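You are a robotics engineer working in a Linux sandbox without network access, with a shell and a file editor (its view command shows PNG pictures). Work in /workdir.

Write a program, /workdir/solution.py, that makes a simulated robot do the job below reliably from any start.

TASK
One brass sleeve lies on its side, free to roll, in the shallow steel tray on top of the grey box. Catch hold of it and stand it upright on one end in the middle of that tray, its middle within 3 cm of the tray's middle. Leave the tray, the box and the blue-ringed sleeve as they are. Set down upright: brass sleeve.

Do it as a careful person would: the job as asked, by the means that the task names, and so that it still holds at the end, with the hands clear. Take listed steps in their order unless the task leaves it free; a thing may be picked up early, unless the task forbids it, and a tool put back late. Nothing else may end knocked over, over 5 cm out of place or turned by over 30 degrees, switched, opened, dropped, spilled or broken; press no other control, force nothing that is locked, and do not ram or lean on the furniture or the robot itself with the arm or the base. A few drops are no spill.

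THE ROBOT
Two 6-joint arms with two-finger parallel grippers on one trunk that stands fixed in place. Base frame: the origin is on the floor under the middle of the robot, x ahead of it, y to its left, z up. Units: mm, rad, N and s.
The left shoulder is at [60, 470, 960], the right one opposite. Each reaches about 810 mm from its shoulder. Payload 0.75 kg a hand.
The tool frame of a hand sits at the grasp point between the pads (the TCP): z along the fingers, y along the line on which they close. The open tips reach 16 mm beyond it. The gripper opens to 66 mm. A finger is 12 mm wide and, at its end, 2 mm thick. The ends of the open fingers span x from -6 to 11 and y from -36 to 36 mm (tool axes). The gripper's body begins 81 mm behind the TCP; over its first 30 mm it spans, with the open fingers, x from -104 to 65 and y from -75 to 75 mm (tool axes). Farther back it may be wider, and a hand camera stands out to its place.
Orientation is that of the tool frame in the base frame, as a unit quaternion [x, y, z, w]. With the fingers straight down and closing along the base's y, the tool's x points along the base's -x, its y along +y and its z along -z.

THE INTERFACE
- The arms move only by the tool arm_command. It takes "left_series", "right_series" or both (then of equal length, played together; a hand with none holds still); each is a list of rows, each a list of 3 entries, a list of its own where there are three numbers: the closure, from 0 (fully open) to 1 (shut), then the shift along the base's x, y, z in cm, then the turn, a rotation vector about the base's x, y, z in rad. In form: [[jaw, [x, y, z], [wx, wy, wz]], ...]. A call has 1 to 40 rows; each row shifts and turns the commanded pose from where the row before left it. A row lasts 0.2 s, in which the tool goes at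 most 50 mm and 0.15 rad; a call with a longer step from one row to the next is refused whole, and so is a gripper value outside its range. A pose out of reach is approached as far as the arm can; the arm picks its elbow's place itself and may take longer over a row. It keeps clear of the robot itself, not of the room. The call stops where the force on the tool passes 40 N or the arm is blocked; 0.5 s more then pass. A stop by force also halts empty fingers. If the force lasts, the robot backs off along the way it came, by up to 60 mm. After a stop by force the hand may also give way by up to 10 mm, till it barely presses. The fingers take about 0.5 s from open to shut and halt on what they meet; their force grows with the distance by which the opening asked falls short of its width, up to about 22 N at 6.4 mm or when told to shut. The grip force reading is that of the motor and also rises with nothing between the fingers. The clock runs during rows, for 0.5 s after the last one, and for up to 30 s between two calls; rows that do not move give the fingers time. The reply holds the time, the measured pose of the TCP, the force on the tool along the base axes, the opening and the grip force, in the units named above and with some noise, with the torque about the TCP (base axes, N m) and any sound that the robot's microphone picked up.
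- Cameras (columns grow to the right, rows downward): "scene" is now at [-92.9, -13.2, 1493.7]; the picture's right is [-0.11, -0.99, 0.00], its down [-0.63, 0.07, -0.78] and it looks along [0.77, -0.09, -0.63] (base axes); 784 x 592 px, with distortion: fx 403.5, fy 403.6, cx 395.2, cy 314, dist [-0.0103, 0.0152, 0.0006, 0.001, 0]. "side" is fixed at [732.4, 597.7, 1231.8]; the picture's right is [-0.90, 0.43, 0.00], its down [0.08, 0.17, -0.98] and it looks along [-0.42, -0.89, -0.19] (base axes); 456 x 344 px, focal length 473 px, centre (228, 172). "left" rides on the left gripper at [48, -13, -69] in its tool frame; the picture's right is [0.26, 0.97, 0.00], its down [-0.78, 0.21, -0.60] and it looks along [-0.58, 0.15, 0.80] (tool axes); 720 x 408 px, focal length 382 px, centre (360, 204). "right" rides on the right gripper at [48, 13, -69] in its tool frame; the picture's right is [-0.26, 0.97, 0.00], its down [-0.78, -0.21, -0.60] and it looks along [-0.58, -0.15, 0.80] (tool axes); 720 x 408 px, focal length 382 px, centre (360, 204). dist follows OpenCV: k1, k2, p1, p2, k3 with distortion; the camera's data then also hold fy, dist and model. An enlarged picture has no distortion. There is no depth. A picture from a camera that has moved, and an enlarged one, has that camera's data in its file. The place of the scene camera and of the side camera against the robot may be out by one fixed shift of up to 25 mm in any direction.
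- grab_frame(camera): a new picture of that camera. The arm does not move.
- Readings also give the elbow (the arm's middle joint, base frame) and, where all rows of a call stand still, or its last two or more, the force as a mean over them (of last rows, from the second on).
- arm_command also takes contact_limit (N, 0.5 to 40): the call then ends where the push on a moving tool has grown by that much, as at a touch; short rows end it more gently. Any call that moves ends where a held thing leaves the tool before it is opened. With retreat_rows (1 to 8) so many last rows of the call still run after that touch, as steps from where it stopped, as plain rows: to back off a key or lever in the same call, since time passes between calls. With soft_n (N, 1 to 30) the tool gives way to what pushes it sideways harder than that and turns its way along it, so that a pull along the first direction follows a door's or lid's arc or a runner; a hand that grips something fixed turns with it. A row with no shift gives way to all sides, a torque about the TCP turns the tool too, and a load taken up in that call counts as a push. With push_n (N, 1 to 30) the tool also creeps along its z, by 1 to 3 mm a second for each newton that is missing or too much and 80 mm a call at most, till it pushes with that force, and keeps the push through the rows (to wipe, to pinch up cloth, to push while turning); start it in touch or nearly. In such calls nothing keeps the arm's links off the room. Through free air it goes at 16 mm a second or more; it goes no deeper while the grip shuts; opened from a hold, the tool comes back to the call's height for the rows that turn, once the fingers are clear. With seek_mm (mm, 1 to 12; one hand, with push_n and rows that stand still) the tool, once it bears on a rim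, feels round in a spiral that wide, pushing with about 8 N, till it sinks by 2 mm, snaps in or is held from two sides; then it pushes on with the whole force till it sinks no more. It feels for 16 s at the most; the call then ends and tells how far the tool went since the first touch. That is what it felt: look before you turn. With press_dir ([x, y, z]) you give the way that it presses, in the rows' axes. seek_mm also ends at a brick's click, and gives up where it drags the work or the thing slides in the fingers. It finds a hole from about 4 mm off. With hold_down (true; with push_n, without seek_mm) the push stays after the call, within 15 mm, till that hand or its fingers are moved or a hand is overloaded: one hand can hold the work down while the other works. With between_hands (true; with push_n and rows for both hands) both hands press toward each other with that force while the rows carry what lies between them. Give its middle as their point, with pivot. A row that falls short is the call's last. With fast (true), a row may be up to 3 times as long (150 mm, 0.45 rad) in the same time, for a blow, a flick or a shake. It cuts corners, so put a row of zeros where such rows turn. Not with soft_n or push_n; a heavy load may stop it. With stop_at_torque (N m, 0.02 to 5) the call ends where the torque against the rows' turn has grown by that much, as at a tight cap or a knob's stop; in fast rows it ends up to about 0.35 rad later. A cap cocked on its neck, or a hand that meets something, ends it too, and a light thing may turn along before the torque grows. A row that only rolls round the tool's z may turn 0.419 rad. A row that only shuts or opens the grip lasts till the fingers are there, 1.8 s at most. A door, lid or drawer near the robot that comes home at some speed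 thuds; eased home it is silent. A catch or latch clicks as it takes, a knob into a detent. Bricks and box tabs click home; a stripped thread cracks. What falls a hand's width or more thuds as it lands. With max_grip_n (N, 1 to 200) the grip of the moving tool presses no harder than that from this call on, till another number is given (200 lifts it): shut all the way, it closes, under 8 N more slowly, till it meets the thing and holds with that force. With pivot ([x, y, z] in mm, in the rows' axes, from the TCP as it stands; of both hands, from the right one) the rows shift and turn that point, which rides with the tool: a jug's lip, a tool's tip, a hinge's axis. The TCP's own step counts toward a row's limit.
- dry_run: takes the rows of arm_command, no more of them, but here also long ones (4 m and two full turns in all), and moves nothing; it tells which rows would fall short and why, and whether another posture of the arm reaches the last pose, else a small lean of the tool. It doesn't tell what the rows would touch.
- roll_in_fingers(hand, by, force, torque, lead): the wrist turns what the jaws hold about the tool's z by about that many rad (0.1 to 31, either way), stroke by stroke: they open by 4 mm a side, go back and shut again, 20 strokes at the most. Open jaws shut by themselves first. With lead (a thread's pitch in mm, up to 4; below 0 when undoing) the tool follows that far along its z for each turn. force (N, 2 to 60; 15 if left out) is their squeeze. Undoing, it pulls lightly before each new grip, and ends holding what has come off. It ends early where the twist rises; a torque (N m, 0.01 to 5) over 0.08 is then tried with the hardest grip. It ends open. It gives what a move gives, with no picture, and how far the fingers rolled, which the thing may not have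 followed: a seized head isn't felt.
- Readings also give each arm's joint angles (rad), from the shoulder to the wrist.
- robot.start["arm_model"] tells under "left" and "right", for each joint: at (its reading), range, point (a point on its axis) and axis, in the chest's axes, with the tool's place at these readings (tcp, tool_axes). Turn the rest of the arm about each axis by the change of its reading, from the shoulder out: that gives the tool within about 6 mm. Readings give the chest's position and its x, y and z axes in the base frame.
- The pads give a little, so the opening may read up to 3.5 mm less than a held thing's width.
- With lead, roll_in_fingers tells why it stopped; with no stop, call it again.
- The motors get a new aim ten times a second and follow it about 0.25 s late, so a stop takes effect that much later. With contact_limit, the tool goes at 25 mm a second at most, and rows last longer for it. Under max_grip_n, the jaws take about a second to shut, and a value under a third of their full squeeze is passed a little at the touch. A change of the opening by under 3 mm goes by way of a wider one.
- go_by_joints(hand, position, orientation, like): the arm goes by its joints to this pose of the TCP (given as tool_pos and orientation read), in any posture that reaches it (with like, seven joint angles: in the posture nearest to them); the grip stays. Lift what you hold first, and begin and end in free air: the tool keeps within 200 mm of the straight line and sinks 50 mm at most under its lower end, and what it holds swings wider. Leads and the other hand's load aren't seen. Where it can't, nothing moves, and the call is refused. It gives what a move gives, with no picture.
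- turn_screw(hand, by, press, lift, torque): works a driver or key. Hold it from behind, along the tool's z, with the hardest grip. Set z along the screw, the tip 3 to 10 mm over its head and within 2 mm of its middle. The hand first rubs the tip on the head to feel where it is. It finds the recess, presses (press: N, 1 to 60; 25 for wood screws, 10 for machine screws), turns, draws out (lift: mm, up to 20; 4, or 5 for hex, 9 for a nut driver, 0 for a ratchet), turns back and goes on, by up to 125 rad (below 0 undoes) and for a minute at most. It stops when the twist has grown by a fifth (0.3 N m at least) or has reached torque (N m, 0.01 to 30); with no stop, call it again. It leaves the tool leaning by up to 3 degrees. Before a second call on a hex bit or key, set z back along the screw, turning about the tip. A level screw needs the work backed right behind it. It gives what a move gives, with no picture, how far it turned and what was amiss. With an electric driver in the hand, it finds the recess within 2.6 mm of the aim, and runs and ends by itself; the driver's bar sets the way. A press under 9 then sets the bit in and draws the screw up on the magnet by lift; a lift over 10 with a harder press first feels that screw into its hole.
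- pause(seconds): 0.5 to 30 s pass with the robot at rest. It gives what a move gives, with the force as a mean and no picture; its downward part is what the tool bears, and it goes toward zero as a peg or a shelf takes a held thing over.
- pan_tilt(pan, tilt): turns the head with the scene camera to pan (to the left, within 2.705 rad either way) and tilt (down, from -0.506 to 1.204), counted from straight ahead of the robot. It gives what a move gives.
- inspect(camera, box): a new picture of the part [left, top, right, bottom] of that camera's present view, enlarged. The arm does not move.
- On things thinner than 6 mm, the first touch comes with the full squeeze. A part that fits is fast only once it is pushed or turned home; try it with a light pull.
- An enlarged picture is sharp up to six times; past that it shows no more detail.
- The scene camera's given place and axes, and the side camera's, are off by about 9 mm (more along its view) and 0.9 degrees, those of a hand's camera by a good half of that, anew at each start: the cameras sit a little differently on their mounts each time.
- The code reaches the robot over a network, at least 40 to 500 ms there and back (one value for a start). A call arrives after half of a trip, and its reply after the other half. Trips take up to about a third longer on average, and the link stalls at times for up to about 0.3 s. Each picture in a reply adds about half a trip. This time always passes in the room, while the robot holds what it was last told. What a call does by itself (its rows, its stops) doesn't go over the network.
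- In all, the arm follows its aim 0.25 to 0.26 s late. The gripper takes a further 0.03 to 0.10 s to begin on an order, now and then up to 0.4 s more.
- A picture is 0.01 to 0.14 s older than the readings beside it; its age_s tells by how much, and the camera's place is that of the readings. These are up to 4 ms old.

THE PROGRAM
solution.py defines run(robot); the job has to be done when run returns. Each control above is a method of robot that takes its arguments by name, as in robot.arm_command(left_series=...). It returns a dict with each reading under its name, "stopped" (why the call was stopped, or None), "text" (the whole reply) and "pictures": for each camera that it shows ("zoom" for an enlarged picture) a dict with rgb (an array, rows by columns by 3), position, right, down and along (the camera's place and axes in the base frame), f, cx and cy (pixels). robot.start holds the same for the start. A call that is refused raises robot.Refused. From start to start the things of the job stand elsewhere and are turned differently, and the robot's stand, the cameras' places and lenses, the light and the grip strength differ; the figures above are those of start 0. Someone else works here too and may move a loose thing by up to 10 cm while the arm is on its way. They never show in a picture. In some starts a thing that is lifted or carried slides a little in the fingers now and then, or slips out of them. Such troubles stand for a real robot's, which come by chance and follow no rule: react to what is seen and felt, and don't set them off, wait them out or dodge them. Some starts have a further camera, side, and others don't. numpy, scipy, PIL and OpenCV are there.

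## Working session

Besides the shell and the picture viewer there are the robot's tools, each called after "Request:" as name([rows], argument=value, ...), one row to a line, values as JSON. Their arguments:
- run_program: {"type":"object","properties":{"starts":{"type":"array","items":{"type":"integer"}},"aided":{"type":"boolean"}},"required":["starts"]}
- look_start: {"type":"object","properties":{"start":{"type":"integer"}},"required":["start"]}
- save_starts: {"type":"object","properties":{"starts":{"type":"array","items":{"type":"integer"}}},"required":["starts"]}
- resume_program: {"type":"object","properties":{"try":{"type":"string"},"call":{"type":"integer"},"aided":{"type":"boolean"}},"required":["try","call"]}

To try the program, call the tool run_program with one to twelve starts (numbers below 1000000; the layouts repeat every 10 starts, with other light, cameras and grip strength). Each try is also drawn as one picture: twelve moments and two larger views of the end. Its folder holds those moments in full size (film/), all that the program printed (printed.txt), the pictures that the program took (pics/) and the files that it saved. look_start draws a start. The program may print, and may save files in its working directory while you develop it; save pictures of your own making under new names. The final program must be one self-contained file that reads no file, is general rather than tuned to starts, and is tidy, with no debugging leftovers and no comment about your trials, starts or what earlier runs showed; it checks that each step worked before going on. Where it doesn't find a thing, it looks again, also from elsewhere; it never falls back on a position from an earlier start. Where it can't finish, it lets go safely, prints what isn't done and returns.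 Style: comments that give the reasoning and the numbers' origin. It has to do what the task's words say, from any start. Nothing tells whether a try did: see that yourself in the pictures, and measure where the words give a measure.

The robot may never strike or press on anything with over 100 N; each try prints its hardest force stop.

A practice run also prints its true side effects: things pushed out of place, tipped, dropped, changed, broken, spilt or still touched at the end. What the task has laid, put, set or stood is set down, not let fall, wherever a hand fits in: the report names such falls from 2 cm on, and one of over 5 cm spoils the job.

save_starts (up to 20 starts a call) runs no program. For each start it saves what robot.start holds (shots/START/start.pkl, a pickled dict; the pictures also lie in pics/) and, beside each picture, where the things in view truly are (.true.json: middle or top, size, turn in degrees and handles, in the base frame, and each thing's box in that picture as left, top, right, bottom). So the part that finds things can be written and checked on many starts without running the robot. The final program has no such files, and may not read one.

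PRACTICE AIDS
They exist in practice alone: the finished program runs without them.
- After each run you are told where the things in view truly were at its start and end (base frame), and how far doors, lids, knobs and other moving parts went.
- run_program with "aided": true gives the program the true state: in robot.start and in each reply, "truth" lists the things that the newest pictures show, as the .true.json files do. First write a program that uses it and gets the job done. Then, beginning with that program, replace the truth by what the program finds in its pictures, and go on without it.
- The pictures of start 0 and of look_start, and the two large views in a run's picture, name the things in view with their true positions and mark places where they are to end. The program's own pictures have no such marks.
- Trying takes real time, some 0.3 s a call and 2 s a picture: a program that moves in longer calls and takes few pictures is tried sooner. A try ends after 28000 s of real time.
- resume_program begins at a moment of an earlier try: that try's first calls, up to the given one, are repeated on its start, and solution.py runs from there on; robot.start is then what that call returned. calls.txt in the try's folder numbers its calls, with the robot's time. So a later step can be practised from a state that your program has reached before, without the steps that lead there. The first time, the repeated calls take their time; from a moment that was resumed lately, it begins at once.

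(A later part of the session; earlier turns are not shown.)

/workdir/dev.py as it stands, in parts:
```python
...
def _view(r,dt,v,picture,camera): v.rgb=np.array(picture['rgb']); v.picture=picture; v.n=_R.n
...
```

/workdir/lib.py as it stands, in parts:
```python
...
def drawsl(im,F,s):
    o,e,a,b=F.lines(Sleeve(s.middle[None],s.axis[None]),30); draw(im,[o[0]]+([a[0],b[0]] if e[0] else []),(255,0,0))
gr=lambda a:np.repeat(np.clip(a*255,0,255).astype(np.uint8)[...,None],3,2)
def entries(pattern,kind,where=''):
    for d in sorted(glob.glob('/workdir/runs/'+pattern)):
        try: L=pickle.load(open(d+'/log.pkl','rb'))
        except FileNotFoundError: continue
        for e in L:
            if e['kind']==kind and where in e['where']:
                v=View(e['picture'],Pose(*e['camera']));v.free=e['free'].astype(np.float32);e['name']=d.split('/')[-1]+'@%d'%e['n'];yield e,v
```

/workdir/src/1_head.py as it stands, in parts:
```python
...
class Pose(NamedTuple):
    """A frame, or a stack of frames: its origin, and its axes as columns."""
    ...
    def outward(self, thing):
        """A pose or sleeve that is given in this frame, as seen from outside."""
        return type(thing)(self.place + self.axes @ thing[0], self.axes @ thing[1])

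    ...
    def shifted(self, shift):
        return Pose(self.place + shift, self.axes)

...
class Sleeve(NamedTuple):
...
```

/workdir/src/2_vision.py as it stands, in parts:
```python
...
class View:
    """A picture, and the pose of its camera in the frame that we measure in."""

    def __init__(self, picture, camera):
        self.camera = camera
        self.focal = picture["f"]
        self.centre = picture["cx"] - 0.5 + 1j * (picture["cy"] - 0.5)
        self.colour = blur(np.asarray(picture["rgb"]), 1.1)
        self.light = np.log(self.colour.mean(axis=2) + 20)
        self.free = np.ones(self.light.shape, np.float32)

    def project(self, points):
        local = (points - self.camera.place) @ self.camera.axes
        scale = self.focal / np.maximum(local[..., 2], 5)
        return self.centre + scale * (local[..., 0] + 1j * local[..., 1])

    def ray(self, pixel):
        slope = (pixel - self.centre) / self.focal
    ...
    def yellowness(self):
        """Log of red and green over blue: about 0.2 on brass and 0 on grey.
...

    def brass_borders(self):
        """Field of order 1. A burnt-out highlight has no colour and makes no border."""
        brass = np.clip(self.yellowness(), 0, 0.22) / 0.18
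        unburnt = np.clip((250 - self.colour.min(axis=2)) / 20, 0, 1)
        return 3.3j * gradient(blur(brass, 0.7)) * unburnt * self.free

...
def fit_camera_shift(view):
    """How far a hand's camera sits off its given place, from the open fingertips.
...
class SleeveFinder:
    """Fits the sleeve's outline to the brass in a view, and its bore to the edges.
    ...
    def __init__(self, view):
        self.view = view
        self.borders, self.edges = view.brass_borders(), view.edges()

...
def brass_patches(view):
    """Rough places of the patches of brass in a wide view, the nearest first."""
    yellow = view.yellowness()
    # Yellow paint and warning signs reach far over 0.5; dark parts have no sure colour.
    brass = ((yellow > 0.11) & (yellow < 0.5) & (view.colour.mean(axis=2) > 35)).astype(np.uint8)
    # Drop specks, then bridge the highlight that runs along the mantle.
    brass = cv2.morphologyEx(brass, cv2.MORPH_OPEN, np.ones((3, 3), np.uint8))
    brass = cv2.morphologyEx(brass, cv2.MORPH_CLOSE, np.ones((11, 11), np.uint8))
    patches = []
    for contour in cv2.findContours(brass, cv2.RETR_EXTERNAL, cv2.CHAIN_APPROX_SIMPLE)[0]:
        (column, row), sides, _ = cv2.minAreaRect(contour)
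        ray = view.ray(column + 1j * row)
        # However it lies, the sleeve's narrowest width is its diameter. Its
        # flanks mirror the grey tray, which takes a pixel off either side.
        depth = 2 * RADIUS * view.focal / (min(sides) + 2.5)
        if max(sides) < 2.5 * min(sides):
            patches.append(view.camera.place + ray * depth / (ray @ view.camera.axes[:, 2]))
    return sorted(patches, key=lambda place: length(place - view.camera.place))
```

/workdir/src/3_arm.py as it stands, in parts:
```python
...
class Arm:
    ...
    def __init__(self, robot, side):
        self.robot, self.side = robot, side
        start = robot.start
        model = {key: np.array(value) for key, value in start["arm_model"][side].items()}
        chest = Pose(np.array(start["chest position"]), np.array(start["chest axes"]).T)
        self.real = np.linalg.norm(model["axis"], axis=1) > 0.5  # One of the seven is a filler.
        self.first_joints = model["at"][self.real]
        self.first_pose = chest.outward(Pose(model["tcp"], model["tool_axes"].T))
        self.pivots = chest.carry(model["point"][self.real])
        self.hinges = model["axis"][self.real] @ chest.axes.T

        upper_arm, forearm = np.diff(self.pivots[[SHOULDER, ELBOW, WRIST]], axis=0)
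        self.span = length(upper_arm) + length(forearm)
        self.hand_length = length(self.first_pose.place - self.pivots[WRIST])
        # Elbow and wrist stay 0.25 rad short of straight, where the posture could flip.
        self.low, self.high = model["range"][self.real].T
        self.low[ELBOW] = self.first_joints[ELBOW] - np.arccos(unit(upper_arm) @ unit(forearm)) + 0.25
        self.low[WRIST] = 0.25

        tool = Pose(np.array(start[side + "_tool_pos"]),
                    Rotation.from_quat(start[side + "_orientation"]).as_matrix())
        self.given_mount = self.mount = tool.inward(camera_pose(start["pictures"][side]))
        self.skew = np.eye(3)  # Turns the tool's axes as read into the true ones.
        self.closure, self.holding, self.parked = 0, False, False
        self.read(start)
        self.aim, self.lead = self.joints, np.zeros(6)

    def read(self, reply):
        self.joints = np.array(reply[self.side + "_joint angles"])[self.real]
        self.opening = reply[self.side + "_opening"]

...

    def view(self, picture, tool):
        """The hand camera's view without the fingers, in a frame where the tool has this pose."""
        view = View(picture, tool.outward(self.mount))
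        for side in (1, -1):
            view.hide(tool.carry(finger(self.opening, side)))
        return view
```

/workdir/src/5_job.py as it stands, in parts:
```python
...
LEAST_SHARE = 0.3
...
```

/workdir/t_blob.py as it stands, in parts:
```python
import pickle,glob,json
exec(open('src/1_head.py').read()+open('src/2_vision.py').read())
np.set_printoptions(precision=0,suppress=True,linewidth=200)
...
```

```bash
cd /workdir && cat src/5_job.py dev.py build.py lib.py summ.py
```

```text
# ----------------------------------------------------------------- the job

# The task allows 30 mm; the head camera tells the sleeve's place in the tray to 4 mm.
ALLOWED_OFFSET = 24.0

# A fit counts from this share of its model's lines; right ones reach 0.45 to 0.7.
LEAST_SHARE = 0.3

# Pan and tilt of the head: at the bench ahead, then nearer, farther and to either side.
HEAD_POSES = (0.0, 0.68), (0.0, 0.95), (0.0, 0.45), (0.5, 0.75), (-0.5, 0.75)

ATTEMPTS = 8


def level(tray):
    """The tray stands level, so the tilt that a camera sees is that camera's error."""
    x = unit(tray.axes[:, 0] * LEVEL)
    return Pose(tray.place, np.c_[x, np.cross(UP, x), UP])


def zoom(robot, wide, place):
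    """The head camera's enlarged view of all the tray, if the sleeve at this place is in it."""
    pixel = wide.project(place)
    half = 205 * wide.focal / ((place - wide.camera.place) @ wide.camera.axes[:, 2])
    box = np.array([pixel.real, pixel.imag] * 2) + half * np.array([-1, -0.75, 1, 0.75])
    box = np.clip(box, 0, wide.light.shape[::-1] * 2).astype(int).tolist()
    picture = robot.inspect(camera="scene", box=box)["pictures"]["zoom"]
    return View(picture, camera_pose(picture))


def survey(robot, arms):
    """The tray and the sleeve by the head camera. Other brass has no tray around it."""
    for pan, tilt in HEAD_POSES:
        robot.pan_tilt(pan=pan, tilt=tilt)
        picture = robot.grab_frame(camera="scene")["pictures"]["scene"]
        wide = View(picture, camera_pose(picture))
        for place in brass_patches(wide):
            # A patch's distance is good to some 15 cm; the arms reach 81 cm.
            if all(length(place - arm.pivots[SHOULDER]) > 960 or place[2] > arm.pose.place[2]
                   for arm in arms):
                continue
            view = zoom(robot, wide, place)
            tray, share = fit_tray(view, Pose(place - RADIUS * UP, np.eye(3)), place,
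                                   np.array([[45, 0, 0], [0, 50, 0], 60 * unit(place - view.camera.place)]),
                                   np.diag([0.012, 0.012, 0.3]))
            if share < LEAST_SHARE:
                continue
            finder = SleeveFinder(view)
            sleeve = finder.in_tray(tray)
            if finder.share(sleeve) > LEAST_SHARE:
                return level(tray), level(tray).outward(tray.inward(sleeve))
    raise Setback("the head camera finds no tray with a sleeve in it")


def look_again(finder, expected, doubt):
    """The sleeve, if it is still within three doubts (mm) and 15 degrees of where it was."""
    sleeve = finder.near(expected, doubt)
    if (finder.share(sleeve) < LEAST_SHARE or length(sleeve.middle - expected.middle) > 3 * doubt
            or sleeve.axis @ expected.axis < np.cos(15 * DEGREE)):
        raise Setback("the sleeve is no longer where it was")
    return sleeve


def look_over(arm, tray, sleeve):
    """Tray and sleeve as the hand's camera finds them, in terms of this arm's readings.

    From 300 mm off, with the fingers 20 degrees down, the tray shows between
    them. Its level rim also tells how the hand is truly turned.
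    """
    axes = hand_axes(unit(unit(tray.place * LEVEL) + 0.4 * outward_heading(arm, tray.place)), 20 * DEGREE)
    ahead = axes @ (arm.mount.place + 300 * arm.mount.axes[:, 2])
    arm.reach(Pose(tray.place + (sleeve.middle - tray.place) * [0, 0.6, 0] - ahead, axes), BRISK, 15)
    picture = arm.picture()
    shift, share = fit_camera_shift(View(picture, arm.given_mount))
    if share > LEAST_SHARE:
        arm.mount = arm.given_mount.shifted(shift)
    view = arm.view(picture, arm.pose)
    seen = look_again(SleeveFinder(view), sleeve, 20)
    # The sleeve settles all about the tray but a turn round its own axis, unless it has rolled.
    turn = rotation(np.cross(sleeve.axis, seen.axis))
    guess = Pose(seen.middle, turn).outward(tray.shifted(-sleeve.middle))
    seen_tray, share = fit_tray(view, guess, seen.middle, np.diag([12, 12, 1.5]),
                                0.01 * np.eye(3) + 0.04 * np.outer(seen.axis, seen.axis))
    if share < 0.2:
        raise Setback(f"the {arm.side} hand's camera does not find the tray around the sleeve")
    in_tool = arm.pose.inward(seen_tray), arm.pose.inward(seen)
    arm.skew = tray.axes @ seen_tray.axes.T @ arm.skew
    return [arm.pose.outward(thing) for thing in in_tool]


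def take(arm, grip, sleeve):
    """Close in on the sleeve by sight and grip it; return where it lay.

    The hand goes on to the next standoff only when a look confirms the one
    before, so it follows a sleeve that rolls. The open fingers pass 6 mm from
    it on either side, and the pads hold well within 4 mm of the right depth.
    """
    for standoff, pace, tolerance in (75, BRISK, 8.0), (45, CAREFUL, 3.0), (1, SLOW, 2.0):
        for look in range(6):
            move = arm.settle if look else arm.reach
            move(grip.pose(sleeve, standoff), pace, tolerance)
            finder = SleeveFinder(arm.view(arm.picture(), arm.pose))
            expected, sleeve = sleeve, look_again(finder, sleeve, 6)
            if length(sleeve.middle - expected.middle) < tolerance:
                break
        else:
            raise Setback("the sleeve does not keep still")
    # The pads meet the sleeve at a closure of 0.19; shut, they press with all their force.
    arm.set_jaws(0.08, 0.16, 0.24, 1)
    if abs(arm.opening - 2 * RADIUS) > 3.5:
        raise Setback(f"the fingers shut to {arm.opening:.0f} mm, not on the sleeve's diameter")
    arm.holding = True
    return sleeve


def look_in_hand(arm, held):
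    """How the sleeve sits in the fingers now (tool frame)."""
    finder = SleeveFinder(arm.view(arm.picture(), Pose(np.zeros(3), np.eye(3))))
    seen = finder.in_fingers(held)
    return seen if finder.share(seen) > LEAST_SHARE else held


def carry(arm, tray, held):
    """Lift the sleeve and hold it upright over the tray's middle; return how it is held."""
    rise = tray.place[2] + CARRY_HEIGHT - arm.pose.outward(held).middle[2]
    # Edging 5 mm toward the middle keeps the sleeve from dragging on the tray's wall.
    inward = unit((tray.place - arm.pose.place) * LEVEL)
    arm.settle(arm.pose.shifted(rise * UP + 5 * inward), CAREFUL, 4)
    for _ in range(4):
        expected, held = held, look_in_hand(arm, held)
        goal = choose_stand(arm, tray, held)
        now, wanted = arm.pose.outward(held), goal.outward(held)
        if length(now.middle - wanted.middle) < 8 and abs(now.axis @ wanted.axis) > np.cos(5 * DEGREE):
            break
        if abs(arm.solve(goal, arm.joints)[SHOULDER] - arm.joints[SHOULDER]) > 0.02:
            arm.reach(goal, CAREFUL, 4)
        else:
            arm.nudge(goal, CAREFUL)
            arm.settle(goal, CAREFUL, 4)
    return held


def set_down(arm, gap):
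    """Lower the sleeve till the tray bears it, about `gap` mm down, and let go.

    Friction drowns the force reading, but the height tells: the hand stops
    sinking. Three more steps of 4 mm then take the load's sag out of the arm.
    Well above the floor it takes six, as sticking joints stall the hand too.
    """
    top, stalled = arm.pose, 0
    for _ in range(int(gap / 4) + 16):
        depth = top.place[2] - arm.pose.place[2]
        arm.nudge(top.shifted(-(depth + 4) * UP), SLOW)
        stalled = stalled + 1 if top.place[2] - arm.pose.place[2] < depth + 1.5 else 0
        if stalled >= (3 if depth > gap - 10 else 6):
            break
    arm.holding = False
    arm.set_jaws(0.24, 0.16, 0.08, 0)


def withdraw(arm):
    """Let go of the sleeve, if it is held, and get clear: up first, then back."""
    if arm.parked:
        return
    if arm.holding:
        set_down(arm, CARRY_HEIGHT - HALF_LENGTH)
    arm.nudge(arm.pose.shifted(25 * UP), CAREFUL)
    arm.reach(arm.pose.shifted(20 * UP - 70 * arm.pose.axes[:, 2]), CAREFUL, 30)
    arm.park()
    if arm.closure:
        arm.set_jaws(0)


def stand_up(arms, tray, sleeve):
    arm, grip = choose_grip(arms, tray, sleeve)
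    tray, sleeve = look_over(arm, tray, sleeve)
    sleeve = take(arm, grip, sleeve)
    # Seen from close by, the sleeve gives the floor's height best.
    floor = sleeve.middle[2] - (HALF_LENGTH if sleeve.upright else RADIUS)
    tray = tray.shifted((floor - tray.place[2]) * UP)
    held = carry(arm, tray, arm.pose.inward(sleeve))
    set_down(arm, arm.pose.outward(held).bottom - floor)


def run(robot):
    arms = [Arm(robot, side) for side in ("left", "right")]
    trouble = None
    for attempts_left in range(ATTEMPTS, -1, -1):
        try:
            for arm in arms:
                withdraw(arm) if attempts_left < ATTEMPTS else arm.park()
            tray, sleeve = survey(robot, arms)
            offset = length((sleeve.middle - tray.place) * LEVEL)
            trouble = f"the sleeve {'stands' if sleeve.upright else 'lies'} {offset:.0f} mm from the tray's middle"
            if sleeve.upright and offset < ALLOWED_OFFSET:
                print(f"Done: {trouble}.")
                return
            if attempts_left:
                stand_up(arms, tray, sleeve)
        except (Setback, robot.Refused) as setback:
            trouble = str(setback)
            print(f"Setback: {trouble}.")
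    print(f"Not done: the sleeve does not stand in the tray's middle ({trouble}).")


# ================= development harness (never part of the final file)
import pickle, sys, time, traceback
np.set_printoptions(precision=1, suppress=True, linewidth=220)
class _Robot:
    def __init__(s, r): s.r=r; s.start=r.start; s.Refused=r.Refused; s.T={}; s.last=r.start; s.n=0; s.note(r.start); s.pics=[]
    def note(s, rep):
        for t in rep.get('truth') or []: s.T[t['name']]=t
    def __getattr__(s, name):
        def call(**kw):
            rep=getattr(s.r,name)(**kw); s.n+=1; s.note(rep)
            if 'left_tool_pos' in rep: s.last=rep
            return rep
        return call
    def sleeve(s):
        t=s.T.get('brass sleeve')
        if not t: return None
        y,k=np.radians(t['yaw']+90),np.radians(t['tilt'])
        return Sleeve(np.array(t['centre'],float),np.array([np.cos(y)*np.sin(k),np.sin(y)*np.sin(k),np.cos(k)]))
    def tray(s):
        t=s.T.get('blank tray'); return np.array(t['top'],float) if t else np.zeros(3)
_R=None;_LOG=[]
def _where():
    names=[f.name for f in traceback.extract_stack()]
    return '/'.join(n for n in names if n in('park','survey','look_over','take','carry','set_down','withdraw','settle','set_jaws','free_it','roll_clear'))
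def _wrap(owner,name,after):
    f=getattr(owner,name) if not isinstance(owner,dict) else owner[name]
    def g(*a,**k):
        t0=time.process_time(); r=f(*a,**k)
        try: after(r,time.process_time()-t0,*a,**k)
        except Exception as x: print('HarnessError',repr(x))
        return r
    if isinstance(owner,dict): owner[name]=g
    else: setattr(owner,name,g)
def _f3(v): return '['+' '.join('%.3f'%x for x in v)+']'
def _read(r,dt,arm,reply):
    if not hasattr(arm,'aim'): return
    snd=[l for l in reply['text'].split('\n') if 'sound' in l or 'hear' in l]
    print(f"{_R.n:3d} {reply['time']:5.1f} {arm.side[0]} {_where():22s}",arm.pose.place,'miss',arm.pose.place-arm.forward(arm.aim-arm.lead).place,'q',_f3(arm.joints),'lead',(1000*(arm.aim-arm.joints)).round().astype(int),'F%.0f'%length(reply[arm.side+'_ft_force']),'o',arm.opening,reply['stopped'] or '',*snd)
_wrap(Arm,'read',_read)
def _view(r,dt,v,picture,camera): v.rgb=np.array(picture['rgb']); v.picture=picture; v.n=_R.n
_wrap(View,'__init__',_view)
def _draw(v,paths,col):
    for p in paths: cv2.polylines(v.rgb,[(np.c_[p.real,p.imag].clip(-9e3,9e3)*8).round().astype(np.int32)],False,col,1,cv2.LINE_AA,3)
    cv2.imwrite('fit_%03d.jpg'%v.n,v.rgb[...,::-1])
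def _keep(kind,v,arg,res):
    _LOG.append(dict(kind=kind,n=v.n,where=_where(),picture=v.picture,camera=tuple(v.camera),free=v.free>0,arg=arg,res=res,truth=dict(_R.T)))
def _tray(r,dt,v,guess,*d):
    _draw(v,[v.project(r[0].carry(g)) for g in (RIM,FOOT)],(0,255,0)); _keep('tray',v,(tuple(guess),d),(tuple(r[0]),r[1]))
    print(f'    @{v.n} TRAY',r[0].place,'err',r[0].place-_R.tray(),'turn',np.degrees(rotation_vector(r[0].axes)),'share %.2f'%r[1],'%.1fs'%dt)
_wrap(globals(),'fit_tray',_tray)
_wrap(globals(),'fit_camera_shift',lambda r,dt,v:print('    CAM',r[0],'share %.2f'%r[1]))
_ARM=[None]
_wrap(Arm,'picture',lambda r,dt,arm:_ARM.__setitem__(0,arm))
def _sl(kind):
    def after(s,dt,F,arg,*more):
        o,e,a,b=F.lines(Sleeve(s.middle[None],s.axis[None]),30); _draw(F.view,[o[0]]+([a[0],b[0]] if e[0] else []),(255,0,0)); _keep(kind,F.view,tuple(arg),tuple(s))
        t=_R.sleeve(); x=''
        w=_ARM[0].pose.outward(s) if kind=='in_fingers' else s
        if kind=='in_fingers': x='swivel %.0f'%np.degrees(np.arctan2(s.axis[0],s.axis[2]))
        if kind=='near': x=f'tool {_ARM[0].pose.inward(s).middle} drift {s.middle-arg.middle}'
        if kind=='in_tray': x=f'rel {arg.inward(s).middle}'+(f' relerr {arg.inward(s).middle-(t.middle-_R.tray())}' if t else '')
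        print(f'    @{F.view.n} {kind.upper()}',s.middle,'tilt %.0f yaw %.0f'%(w.tilt/DEGREE,(np.degrees(np.arctan2(w.axis[1],w.axis[0]))+90)%180-90),x,'share %.2f'%F.share(s),
              f'TRUE {t.middle-_R.tray()} tilt {t.tilt/DEGREE:.0f} err {w.middle-t.middle}' if t else '','%.1fs'%dt)
    return after
for _k in('in_tray','near','in_fingers'): _wrap(SleeveFinder,_k,_sl(_k))
_wrap(globals(),'choose_grip',lambda r,dt,arms,tray,sl:print('    GRIP',r[0].side,'heading %.0f slope %.0f lean %.0f clear %.1f stretch %.3f'%(np.degrees(np.arctan2(r[1].heading[1],r[1].heading[0])),r[1].slope/DEGREE,r[1].lean/DEGREE,clearance(r[1].pose(sl),tray),r[0].stretch(r[1].pose(sl))),'%.1fs'%dt))
_wrap(globals(),'choose_stand',lambda r,dt,arm,tray,held:print('    STAND',r.place,'heading %.0f slope %.0f tilt %.0f stretch %.3f'%(np.degrees(np.arctan2(r.axes[1,2],r.axes[0,2])),-np.degrees(np.arcsin(r.axes[2,2])),r.outward(held).tilt/DEGREE,arm.stretch(r)),'%.1fs'%dt))
_wrap(globals(),'look_over',lambda r,dt,arm,*a:print('    OVER tray err',r[0].place-_R.tray(),'skew',np.degrees(rotation_vector(arm.skew))))
_run=run
def run(robot):
    global _R
    _R=_Robot(robot)
    try:
        if '_prelude' in globals(): _prelude(_R)
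        _run(_R)
    except Exception: traceback.print_exc(file=sys.stdout)
    pickle.dump(_LOG,open('log.pkl','wb'))
    t=_R.sleeve()
    if t: print('END',t.middle-_R.tray(),'tilt',t.tilt/DEGREE)
    print(' '*2000)
import sys,glob
parts=[open(f).read().rstrip('\n')+'\n' for f in sorted(glob.glob('src/*.py'))]
text='\n\n'.join(parts)+''.join(open(f).read() for f in sys.argv[1:])
compile(text,'solution.py','exec');open('solution.py','w').write(text);print(len(text.split('\n')),'lines')
import pickle,glob,time,sys
exec('\n'.join(open(f).read() for f in sorted(glob.glob('/workdir/src/*.py'))))
np.set_printoptions(precision=1,suppress=True,linewidth=200)
def draw(im,paths,col):
    for p in paths: cv2.polylines(im,[(np.c_[p.real,p.imag]*8).round().astype(np.int32)],False,col,1,cv2.LINE_AA,3)
def drawsl(im,F,s):
    o,e,a,b=F.lines(Sleeve(s.middle[None],s.axis[None]),30); draw(im,[o[0]]+([a[0],b[0]] if e[0] else []),(255,0,0))
gr=lambda a:np.repeat(np.clip(a*255,0,255).astype(np.uint8)[...,None],3,2)
def entries(pattern,kind,where=''):
    for d in sorted(glob.glob('/workdir/runs/'+pattern)):
        try: L=pickle.load(open(d+'/log.pkl','rb'))
        except FileNotFoundError: continue
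        for e in L:
            if e['kind']==kind and where in e['where']:
                v=View(e['picture'],Pose(*e['camera']));v.free=e['free'].astype(np.float32);e['name']=d.split('/')[-1]+'@%d'%e['n'];yield e,v
import sys,glob,re
for d in sorted(glob.glob(f'runs/{sys.argv[1]}_*'),key=lambda x:int(x.split('start')[1])):
    L=[re.sub(' +',' ',l).replace('[ ','[').strip() for l in open(d+'/printed.txt')]
    out=[];sh={}
    for l in L:
        m=re.search(r'(TRAY|IN_TRAY|NEAR|IN_FINGERS|CAM) .*share ([-\d.]+)',l)
        if m: sh.setdefault(m[1],[]).append(float(m[2]))
        if l.startswith('OVER'): out.append(l[10:])
        if 'IN_FINGERS' in l: out.append('H'+re.search(r'\[.*?\]',l)[0]+re.search(r'swivel (\S+)',l)[1]+(' t'+re.search(r'TRUE.*tilt (\d+)',l)[1] if 'TRUE' in l else ''))
        if re.match('Setback|Done|Not done|END|Traceback|\\w*Error|PRELUDE',l): out.append(l.replace(" from the tray's middle",'').replace('the sleeve ',''))
        m=re.match(r'(\d+) [\d.]+ [lr] (\S+) .* o [-\d.]+ (\S.*)',l)
        if m: out.append(f'!{m[1]} {m[2]} {m[3][:60]}')
    print(d[5:],' | '.join(out),'| min shares',*['%.2f'%min(sh.get(k,[9])) for k in('TRAY','IN_TRAY','CAM','NEAR','IN_FINGERS')],'looks',len(sh.get('NEAR',[])))
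```

```bash
cd /workdir && cut -c1-230 runs/011_start19/printed.txt | head -50; ls runs/011_start19
```

```text
  1   2.1 l park                   [ 273.3  288.1 1141.6] miss [ 3.2 -1.9  1.6] q [0.703 -0.225 1.541 0.005 1.831 0.709] lead [  5 -17  22  -4 -10  -1] F16 o 65.9 
  2   4.5 r park                   [ 272.7 -288.5 1142.2] miss [2.6 1.5 2.2] q [0.703 -0.227 1.541 0.005 1.833 0.709] lead [  5 -15  22  -4 -12  -2] F14 o 65.9 
    @5 TRAY [581.2   8.2 974. ] err [ 11.2 -13.8  -9. ] turn [ 0.1  0.3 -0.6] share 0.63 1.3s
    @5 IN_TRAY [ 526.8    8.6 1001. ] tilt 90 yaw -1 rel [-54.6  -0.1  26.7] relerr [ 0.4 -0.1 -0.3] share 0.50 TRUE [-55.   0.  27.] tilt 90 err [ 11.8 -13.4  -9. ] 0.9s
    GRIP left heading -1 slope 51 lean -12 clear 4.1 stretch 0.947 0.3s
  6  16.2 l look_over              [ 464.8   64.9 1151.4] miss [-6.3  1.   0.9] q [1.033 0.257 1.346 -1.108 0.902 -1.862] lead [ -6 -13  38 -48 -49  47] F12 o 65.9 
    CAM [-5.7 -2.6 14.1] share 0.57
    @7 NEAR [ 521.9   27.9 1006.4] tilt 90 yaw 2 tool [-111.    28.3  112. ] drift [-4.7 19.3  5.7] share 0.62 TRUE [-55.   0.  27.] tilt 90 err [ 6.9  5.9 -3.6] 0.4s
    @7 TRAY [577.   29.7 980.2] err [ 7.   7.7 -2.8] turn [-0.  -0.4  1.5] share 0.70 1.2s
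    OVER tray err [ 4.4  3.6 -3.5] skew [ 0.   0.4 -2.1]
  8  20.4 l take                   [ 478.6   44.4 1068.7] miss [ 6.5  4.6 -0.8] q [0.951 0.496 1.002 -0.543 1.136 -1.965] lead [ -3 -23  44 -12 -57  23] F28 o 65.9 
    @9 NEAR [ 516.2   25.4 1004.9] tilt 89 yaw -1 tool [-14.4   6.8  74.8] drift [-3.3 -0.5 -1. ] share 0.56 TRUE [-55.   0.  27.] tilt 90 err [ 1.2  3.4 -5.1] 0.5s
 10  22.7 l take                   [ 483.1   33.5 1047.9] miss [-0.7 -0.3  4.8] q [0.944 0.529 1.011 -0.515 1.079 -1.967] lead [ -5 -19  52 -12 -64  20] F4 o 65.9 
 11  23.8 l take/settle            [ 483.7   33.3 1040.9] miss [-0.  -0.5 -2.1] q [0.941 0.529 1.033 -0.513 1.056 -1.967] lead [ -4 -19  46 -15 -56  19] F11 o 65.9 
    @12 NEAR [ 512.1   24.7 1006. ] tilt 88 yaw -2 tool [-0.5  0.5 45.8] drift [-4.1 -0.6  1.1] share 0.46 TRUE [-55.   0.  27.] tilt 90 err [-2.9  2.7 -4. ] 0.3s
 13  25.6 l take/settle            [ 480.7   36.3 1039.9] miss [ 0.9  2.6 -4.3] q [0.944 0.531 1.025 -0.510 1.089 -1.981] lead [ -1 -21  38 -12 -58  15] F27 o 65.9 
 14  26.6 l take/settle            [ 480.7   34.2 1045.6] miss [0.9 0.6 1.4] q [0.946 0.532 1.007 -0.508 1.096 -1.990] lead [  0 -22  44 -11 -62  19] F28 o 65.9 
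    @15 NEAR [ 512.3   26.2 1006.9] tilt 89 yaw -1 tool [ 0.2 -0.1 50.6] drift [0.3 1.4 0.9] share 0.43 TRUE [-55.   0.  27.] tilt 90 err [-2.7  4.2 -3.1] 0.5s
 16  30.8 l take                   [ 497.2   23.9 1011.6] miss [-4.6 -2.6  3.8] q [0.929 0.602 1.004 -0.513 1.014 -1.969] lead [ -7 -18  50 -18 -74  28] F11 o 65.9 
 17  32.1 l take/settle            [ 503.9   25.9 1010.8] miss [ 2.1 -0.6  3.1] q [0.916 0.602 1.012 -0.513 0.986 -1.965] lead [ -3 -18  58 -27 -70  35] F10 o 65.9 
 18  33.2 l take/settle            [ 503.5   27.  1007.6] miss [ 1.7  0.5 -0.1] q [0.918 0.602 1.023 -0.525 0.983 -1.951] lead [ -1 -18  56 -23 -62  28] F8 o 65.9 
    @19 NEAR [ 517.1   25.4 1006.7] tilt 90 yaw -0 tool [9.7 1.1 9.6] drift [ 4.8 -0.8 -0.2] share 0.53 TRUE [-55.   0.  27.] tilt 90 err [ 2.1  3.4 -3.3] 0.5s
 20  35.1 l take/settle            [ 505.9   25.3 1007.2] miss [-0.7 -0.5 -0.3] q [0.916 0.602 1.031 -0.532 0.958 -1.957] lead [ -3 -18  54 -17 -62  35] F18 o 65.9 
    @21 NEAR [ 517.6   25.  1007.2] tilt 90 yaw -0 tool [ 9.  -0.1  7.6] drift [ 0.5 -0.4  0.6] share 0.21 TRUE [-55.   0.  27.] tilt 90 err [ 2.6  3.  -2.8] 0.6s
Setback: the sleeve is no longer where it was.
 22  37.6 l withdraw               [ 505.2   26.3 1025.9] miss [-0.6  1.1 -6.2] q [0.916 0.604 0.960 -0.506 1.031 -1.993] lead [ -3 -20  40 -16 -59  22] F27 o 65.9 
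 23  40.3 l withdraw               [ 466.8   35.4 1076.6] miss [  5.9  -3.7 -21.9] q [0.969 0.506 0.946 -0.503 1.189 -2.018] lead [  1 -66  54 -13 -62  24] F10 o 65.9 
 24  46.0 l withdraw/park          [ 270.6  292.7 1144.4] miss [0.5 2.6 4.4] q [0.710 -0.298 1.602 -0.014 1.752 0.764] lead [  3 -14  18  -5   1   7] F16 o 65.9 
    @27 TRAY [581.6   8.2 973.7] err [ 11.6 -13.8  -9.3] turn [ 0.1  0.3 -0.5] share 0.62 1.4s
    @27 IN_TRAY [ 527.2    8.6 1000.7] tilt 90 yaw -1 rel [-54.5  -0.   26.7] relerr [ 0.5 -0.  -0.3] share 0.50 TRUE [-55.   0.  27.] tilt 90 err [ 12.2 -13.4  -9.3] 0.9s
    GRIP left heading -1 slope 51 lean -12 clear 4.1 stretch 0.951 0.4s
 28  58.0 l look_over              [ 454.6   66.9 1159.2] miss [-5.3  3.3 -1.3] q [1.066 0.258 1.323 -1.127 0.986 -1.833] lead [ -7 -13  32 -38 -48  36] F19 o 65.9 
    CAM [-5.6 -2.6 13.9] share 0.52
    @29 NEAR [ 519.9   25.5 1006.7] tilt 89 yaw -0 tool [-114.8   31.7  122.7] drift [-7.2 16.8  6.3] share 0.68 TRUE [-55.   0.  27.] tilt 90 err [ 4.9  3.5 -3.3] 0.5s
    @29 TRAY [574.5  25.5 980.8] err [ 4.5  3.5 -2.2] turn [-0.2 -0.4 -0.6] share 0.68 1.0s
    OVER tray err [ 3.4  4.1 -3.1] skew [ 0.2  0.8 -2. ]
 30  62.0 l take                   [ 476.7   42.7 1070.2] miss [5.2 3.  0.5] q [0.955 0.496 0.997 -0.541 1.140 -1.965] lead [ -5 -27  51 -14 -65  25] F27 o 65.9 
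    @31 NEAR [ 515.1   25.4 1003.9] tilt 89 yaw -1 tool [-14.5   4.7  77. ] drift [-3.9 -0.6 -2.2] share 0.56 TRUE [-55.   0.  27.] tilt 90 err [ 0.1  3.4 -6.1] 0.4s
 32  64.4 l take                   [ 483.1   34.4 1048.9] miss [0.4 0.6 6.8] q [0.944 0.518 1.031 -0.524 1.061 -1.957] lead [ -4 -20  59 -15 -69  23] F9 o 65.9 
 33  65.5 l take/settle            [ 482.3   32.9 1039.5] miss [-0.3 -0.9 -2.6] q [0.944 0.518 1.061 -0.524 1.031 -1.951] lead [ -4 -20  51 -17 -58  19] F11 o 65.9 
    @34 NEAR [ 516.1   25.7 1007. ] tilt 89 yaw -1 tool [ 5.4 -0.6 47.1] drift [1.1 0.3 3.1] share 0.48 TRUE [-55.   0.  27.] tilt 90 err [ 1.1  3.7 -3. ] 0.5s
 35  67.4 l take/settle            [ 482.9   35.4 1041.5] miss [-0.8  1.2 -3.6] q [0.941 0.520 1.047 -0.518 1.052 -1.970] lead [ -4 -22  46 -19 -63  22] F24 o 65.9 
 36  68.5 l take/settle            [ 483.7   34.8 1044.6] miss [-0.   0.6 -0.5] q [0.941 0.522 1.035 -0.518 1.058 -1.976] lead [ -3 -24  50 -21 -70  30] F16 o 65.9 
    @37 NEAR [ 512.2   26.2 1006.7] tilt 89 yaw -1 tool [-2.2  0.1 48.1] drift [-4.   0.6 -0.3] share 0.44 TRUE [-55.   0.  27.] tilt 90 err [-2.8  4.2 -3.3] 0.5s
 38  70.5 l take/settle            [ 482.6   34.7 1044.5] miss [ 2.8  0.1 -0.3] q [0.944 0.522 1.035 -0.522 1.063 -1.962] lead [  2 -24  46 -23 -55  33] F11 o 65.9 
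    @39 NEAR [ 511.8   26.5 1006.7] tilt 89 yaw -1 tool [-1.5 -0.  48.5] drift [-0.4  0.2  0. ] share 0.44 TRUE [-55.   0.  27.] tilt 90 err [-3.2  4.5 -3.3] 0.4s
 40  74.5 l take                   [ 497.3   27.5 1009.5] miss [-4.   0.7  2. ] q [0.930 0.593 1.030 -0.536 1.004 -1.944] lead [ -5 -17  43 -16 -71  26] F23 o 65.9 
 41  75.8 l take/settle            [ 502.9   25.3 1008.7] miss [ 1.6 -1.5  1.2] q [0.918 0.597 1.030 -0.520 0.969 -1.953] lead [ -2 -21  53 -26 -68  31] F4 o 65.9 
 42  76.9 l take/settle            [ 502.9   26.5 1007.1] miss [ 1.6 -0.3 -0.5] q [0.920 0.597 1.037 -0.534 0.969 -1.951] lead [  0 -21  48 -22 -54  32] F3 o 65.8 
    @43 NEAR [ 517.2   25.2 1006.3] tilt 89 yaw -0 tool [10.4  0.7  9.8] drift [ 5.4 -1.2 -0.4] share 0.10 TRUE [-55.   0.  27.] tilt 90 err [ 2.2  3.2 -3.7] 0.5s
calls.txt
film
film.png
fit_005.jpg
fit_007.jpg
fit_009.jpg
fit_012.jpg
fit_015.jpg
fit_019.jpg
fit_021.jpg
fit_027.jpg
fit_029.jpg
fit_031.jpg
fit_034.jpg
fit_037.jpg
fit_039.jpg
fit_043.jpg
fit_049.jpg
fit_051.jpg
fit_053.jpg
fit_056.jpg
fit_059.jpg
fit_062.jpg
fit_064.jpg
fit_070.jpg
fit_072.jpg
fit_074.jpg
fit_077.jpg
fit_080.jpg
fit_084.jpg
fit_086.jpg
fit_089.jpg
fit_095.jpg
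fit_101.jpg
fit_103.jpg
fit_105.jpg
fit_108.jpg
fit_112.jpg
fit_115.jpg
fit_118.jpg
fit_120.jpg
fit_124.jpg
fit_130.jpg
fit_132.jpg
fit_134.jpg
fit_137.jpg
fit_141.jpg
fit_144.jpg
fit_150.jpg
fit_152.jpg
fit_154.jpg
fit_157.jpg
fit_160.jpg
fit_166.jpg
fit_168.jpg
fit_170.jpg
fit_173.jpg
fit_176.jpg
fit_179.jpg
fit_181.jpg
fit_187.jpg
log.pkl
pics
printed.txt
solution.py
```

```bash
cd /workdir && cat > t_wb.py <<'E'
from lib import *
out=[]
for e,v in entries('011_start19','near'):
    if e['n'] in (7,15,19,43):
        im=np.array(e['picture']['rgb']); F=SleeveFinder(v); drawsl(im,F,Sleeve(*e['res']))
        out.append(np.hstack([im,gr(v.yellowness()/0.4+0.4)]))
cv2.imwrite('pics/wb.png',cv2.resize(np.vstack(out),None,fx=0.75,fy=0.75,interpolation=cv2.INTER_AREA)[...,::-1])
E
python t_wb.py
```

```text
(no output)
```

View /workdir/pics/wb.png

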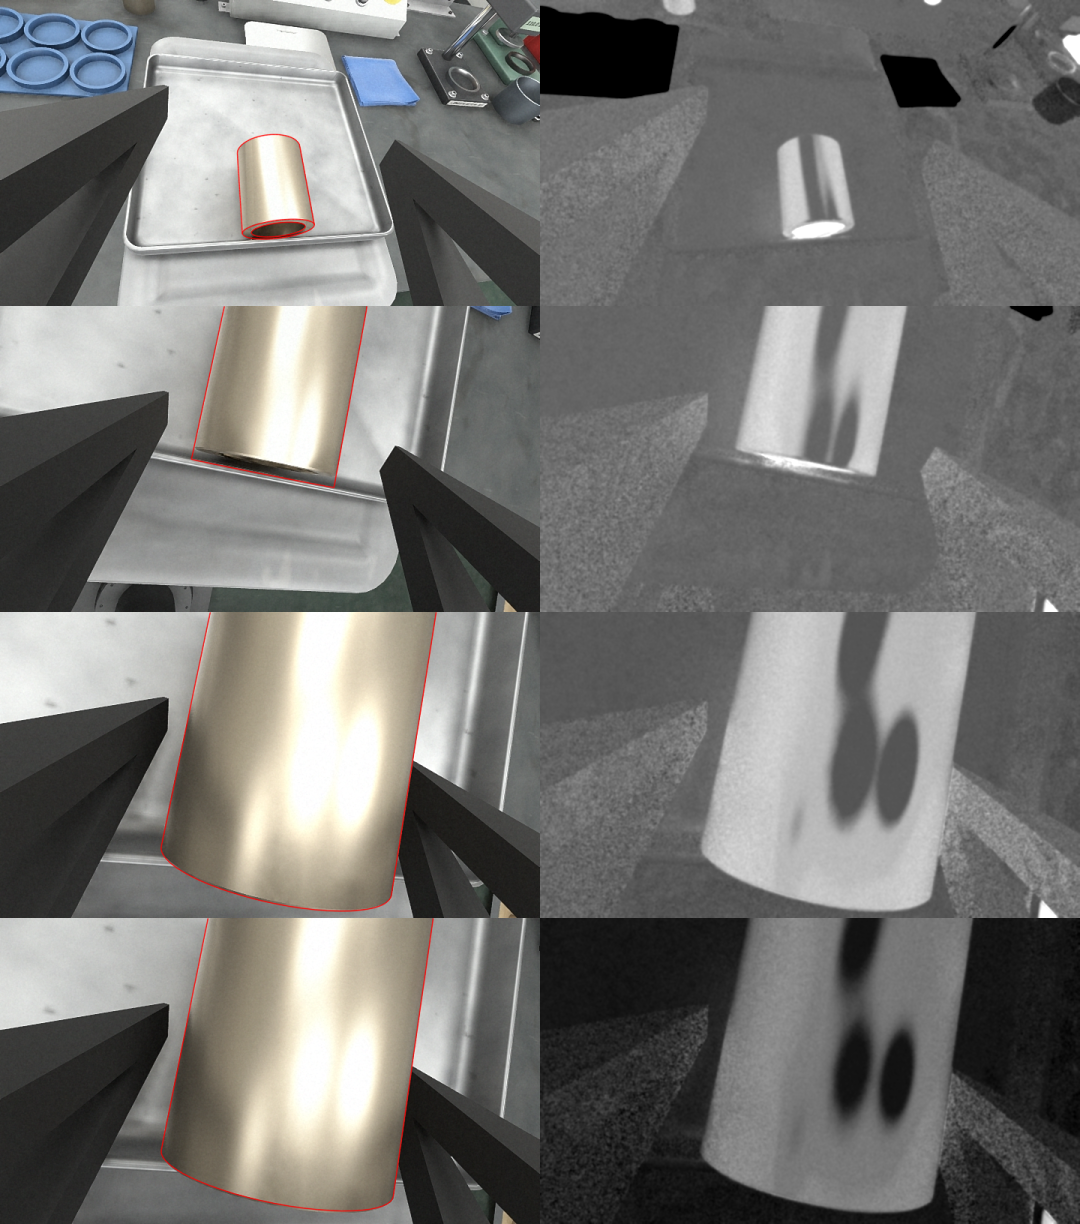

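```bash
cd /workdir && cat > t_wb.py <<'E'
from lib import *
for d in sorted(glob.glob('/workdir/runs/011_*')):
    row=[]
    for e in pickle.load(open(d+'/log.pkl','rb'))[:14]:
        if e['kind'] not in('near','in_fingers'): continue
        v=View(e['picture'],Pose(*e['camera']))
        yellow = np.log(v.colour + 8) @ np.array([0.6, 0.4, -1], np.float32)
        usable = (v.colour.max(axis=2) < 245) & (v.light >= np.median(v.light))
        row.append('%d/%d'%tuple(1000*np.percentile(yellow[usable],[50,20])))
    print(d[-7:],*row)
E
python t_wb.py
```

```text
start10 -36/-46 -36/-42 -35/-40 -34/-40 -32/-40 -12/-38 -14/-34
start11 -16/-23 -15/-21 -14/-20 -7/-21 -9/-19 23/-8
start12 -8/-28 -7/-16 -4/-15 8/-15 3/-14 15/-10
start13 36/26 38/29 37/28 40/32 43/35 44/35 73/33
start14 -18/-36 -13/-26 -12/-20 -6/-15 -3/-15 -1/-22
start15 12/-1 10/3 9/2 9/2 9/3 11/3 24/5 49/4
start17 1/-7 7/1 6/2 7/2 15/8 13/8 158/8 103/5
start18 -29/-39 -27/-36 -24/-32 -23/-31 -23/-31 -21/-30 9/-24 13/-23
start19 3/-3 5/1 5/1 5/1 27/4 99/5 3/-4 5/1
start20 59/38 60/36 57/33 75/34 75/33 110/40 110/77
start21 7/0 9/5 10/5 13/7 13/7 13/7 30/3
_start9 -56/-64 -55/-62 -51/-59 77/-59 -56/-64 -54/-62 -51/-59 83/-59
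```

```bash
cd /workdir && python - <<'E'
import re
def sub(f,a,b):
    s=open(f).read(); assert s.count(a)==1,(f,a,s.count(a)); open(f,'w').write(s.replace(a,b))
f='src/2_vision.py'
sub(f,'''    def __init__(self, picture, camera):
''','''    def __init__(self, picture, camera, cast=None):
''')
sub(f,'''        self.free = np.ones(self.light.shape, np.float32)
''','''        self.free = np.ones(self.light.shape, np.float32)
        # The log of red and green over blue is about 0.2 on brass and 0 on grey, once
        # the camera's cast is taken off. A wide view is mostly grey: its median is that cast.
        yellow = np.log(self.colour + 8) @ np.array([0.6, 0.4, -1], np.float32)
        usable = (self.colour.max(axis=2) < 245) & (self.light >= np.median(self.light))
        self.cast = np.median(yellow[usable] if usable.any() else yellow) if cast is None else cast
        self.yellow = yellow - self.cast
''')
s=open(f).read()
s=re.sub(r'    def yellowness\(self\):.*?\n\n    def brass_borders','    def brass_borders',s,flags=re.S)
open(f,'w').write(s)
sub(f,'self.yellowness()','self.yellow')
sub(f,'''    yellow = view.yellowness()
''','''    yellow = view.yellow
''')
f='src/3_arm.py'
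sub(f,'''        self.skew = np.eye(3)''','''        self.cast = None
        self.skew = np.eye(3)''')
sub(f,'''    def view(self, picture, tool):''','''    def learn_camera(self, picture):
        """Take the camera's true place and its colour cast from a wide view, the fingers open."""
        view = View(picture, self.given_mount)
        shift, share = fit_camera_shift(view)
        self.cast = view.cast
        if share > LEAST_SHARE:
            self.mount = self.given_mount.shifted(shift)

    def view(self, picture, tool):''')
sub(f,'View(picture, tool.outward(self.mount))','View(picture, tool.outward(self.mount), self.cast)')
f='src/5_job.py'
sub(f,'''    shift, share = fit_camera_shift(View(picture, arm.given_mount))
    if share > LEAST_SHARE:
        arm.mount = arm.given_mount.shifted(shift)
''','''    arm.learn_camera(picture)
''')
f='dev.py'
sub(f,'def _view(r,dt,v,picture,camera)','def _view(r,dt,v,picture,camera,cast=None)')
sub(f,'free=v.free>0,','free=v.free>0,cast=v.cast,')
sub('lib.py',"Pose(*e['camera']))","Pose(*e['camera']),e.get('cast'))")
E
python build.py dev.py; du -sh runs; df -h . | tail -1
```

```text
1063 lines
952M	runs
/dev/vda        252G  2.7G   79G   4% /
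```

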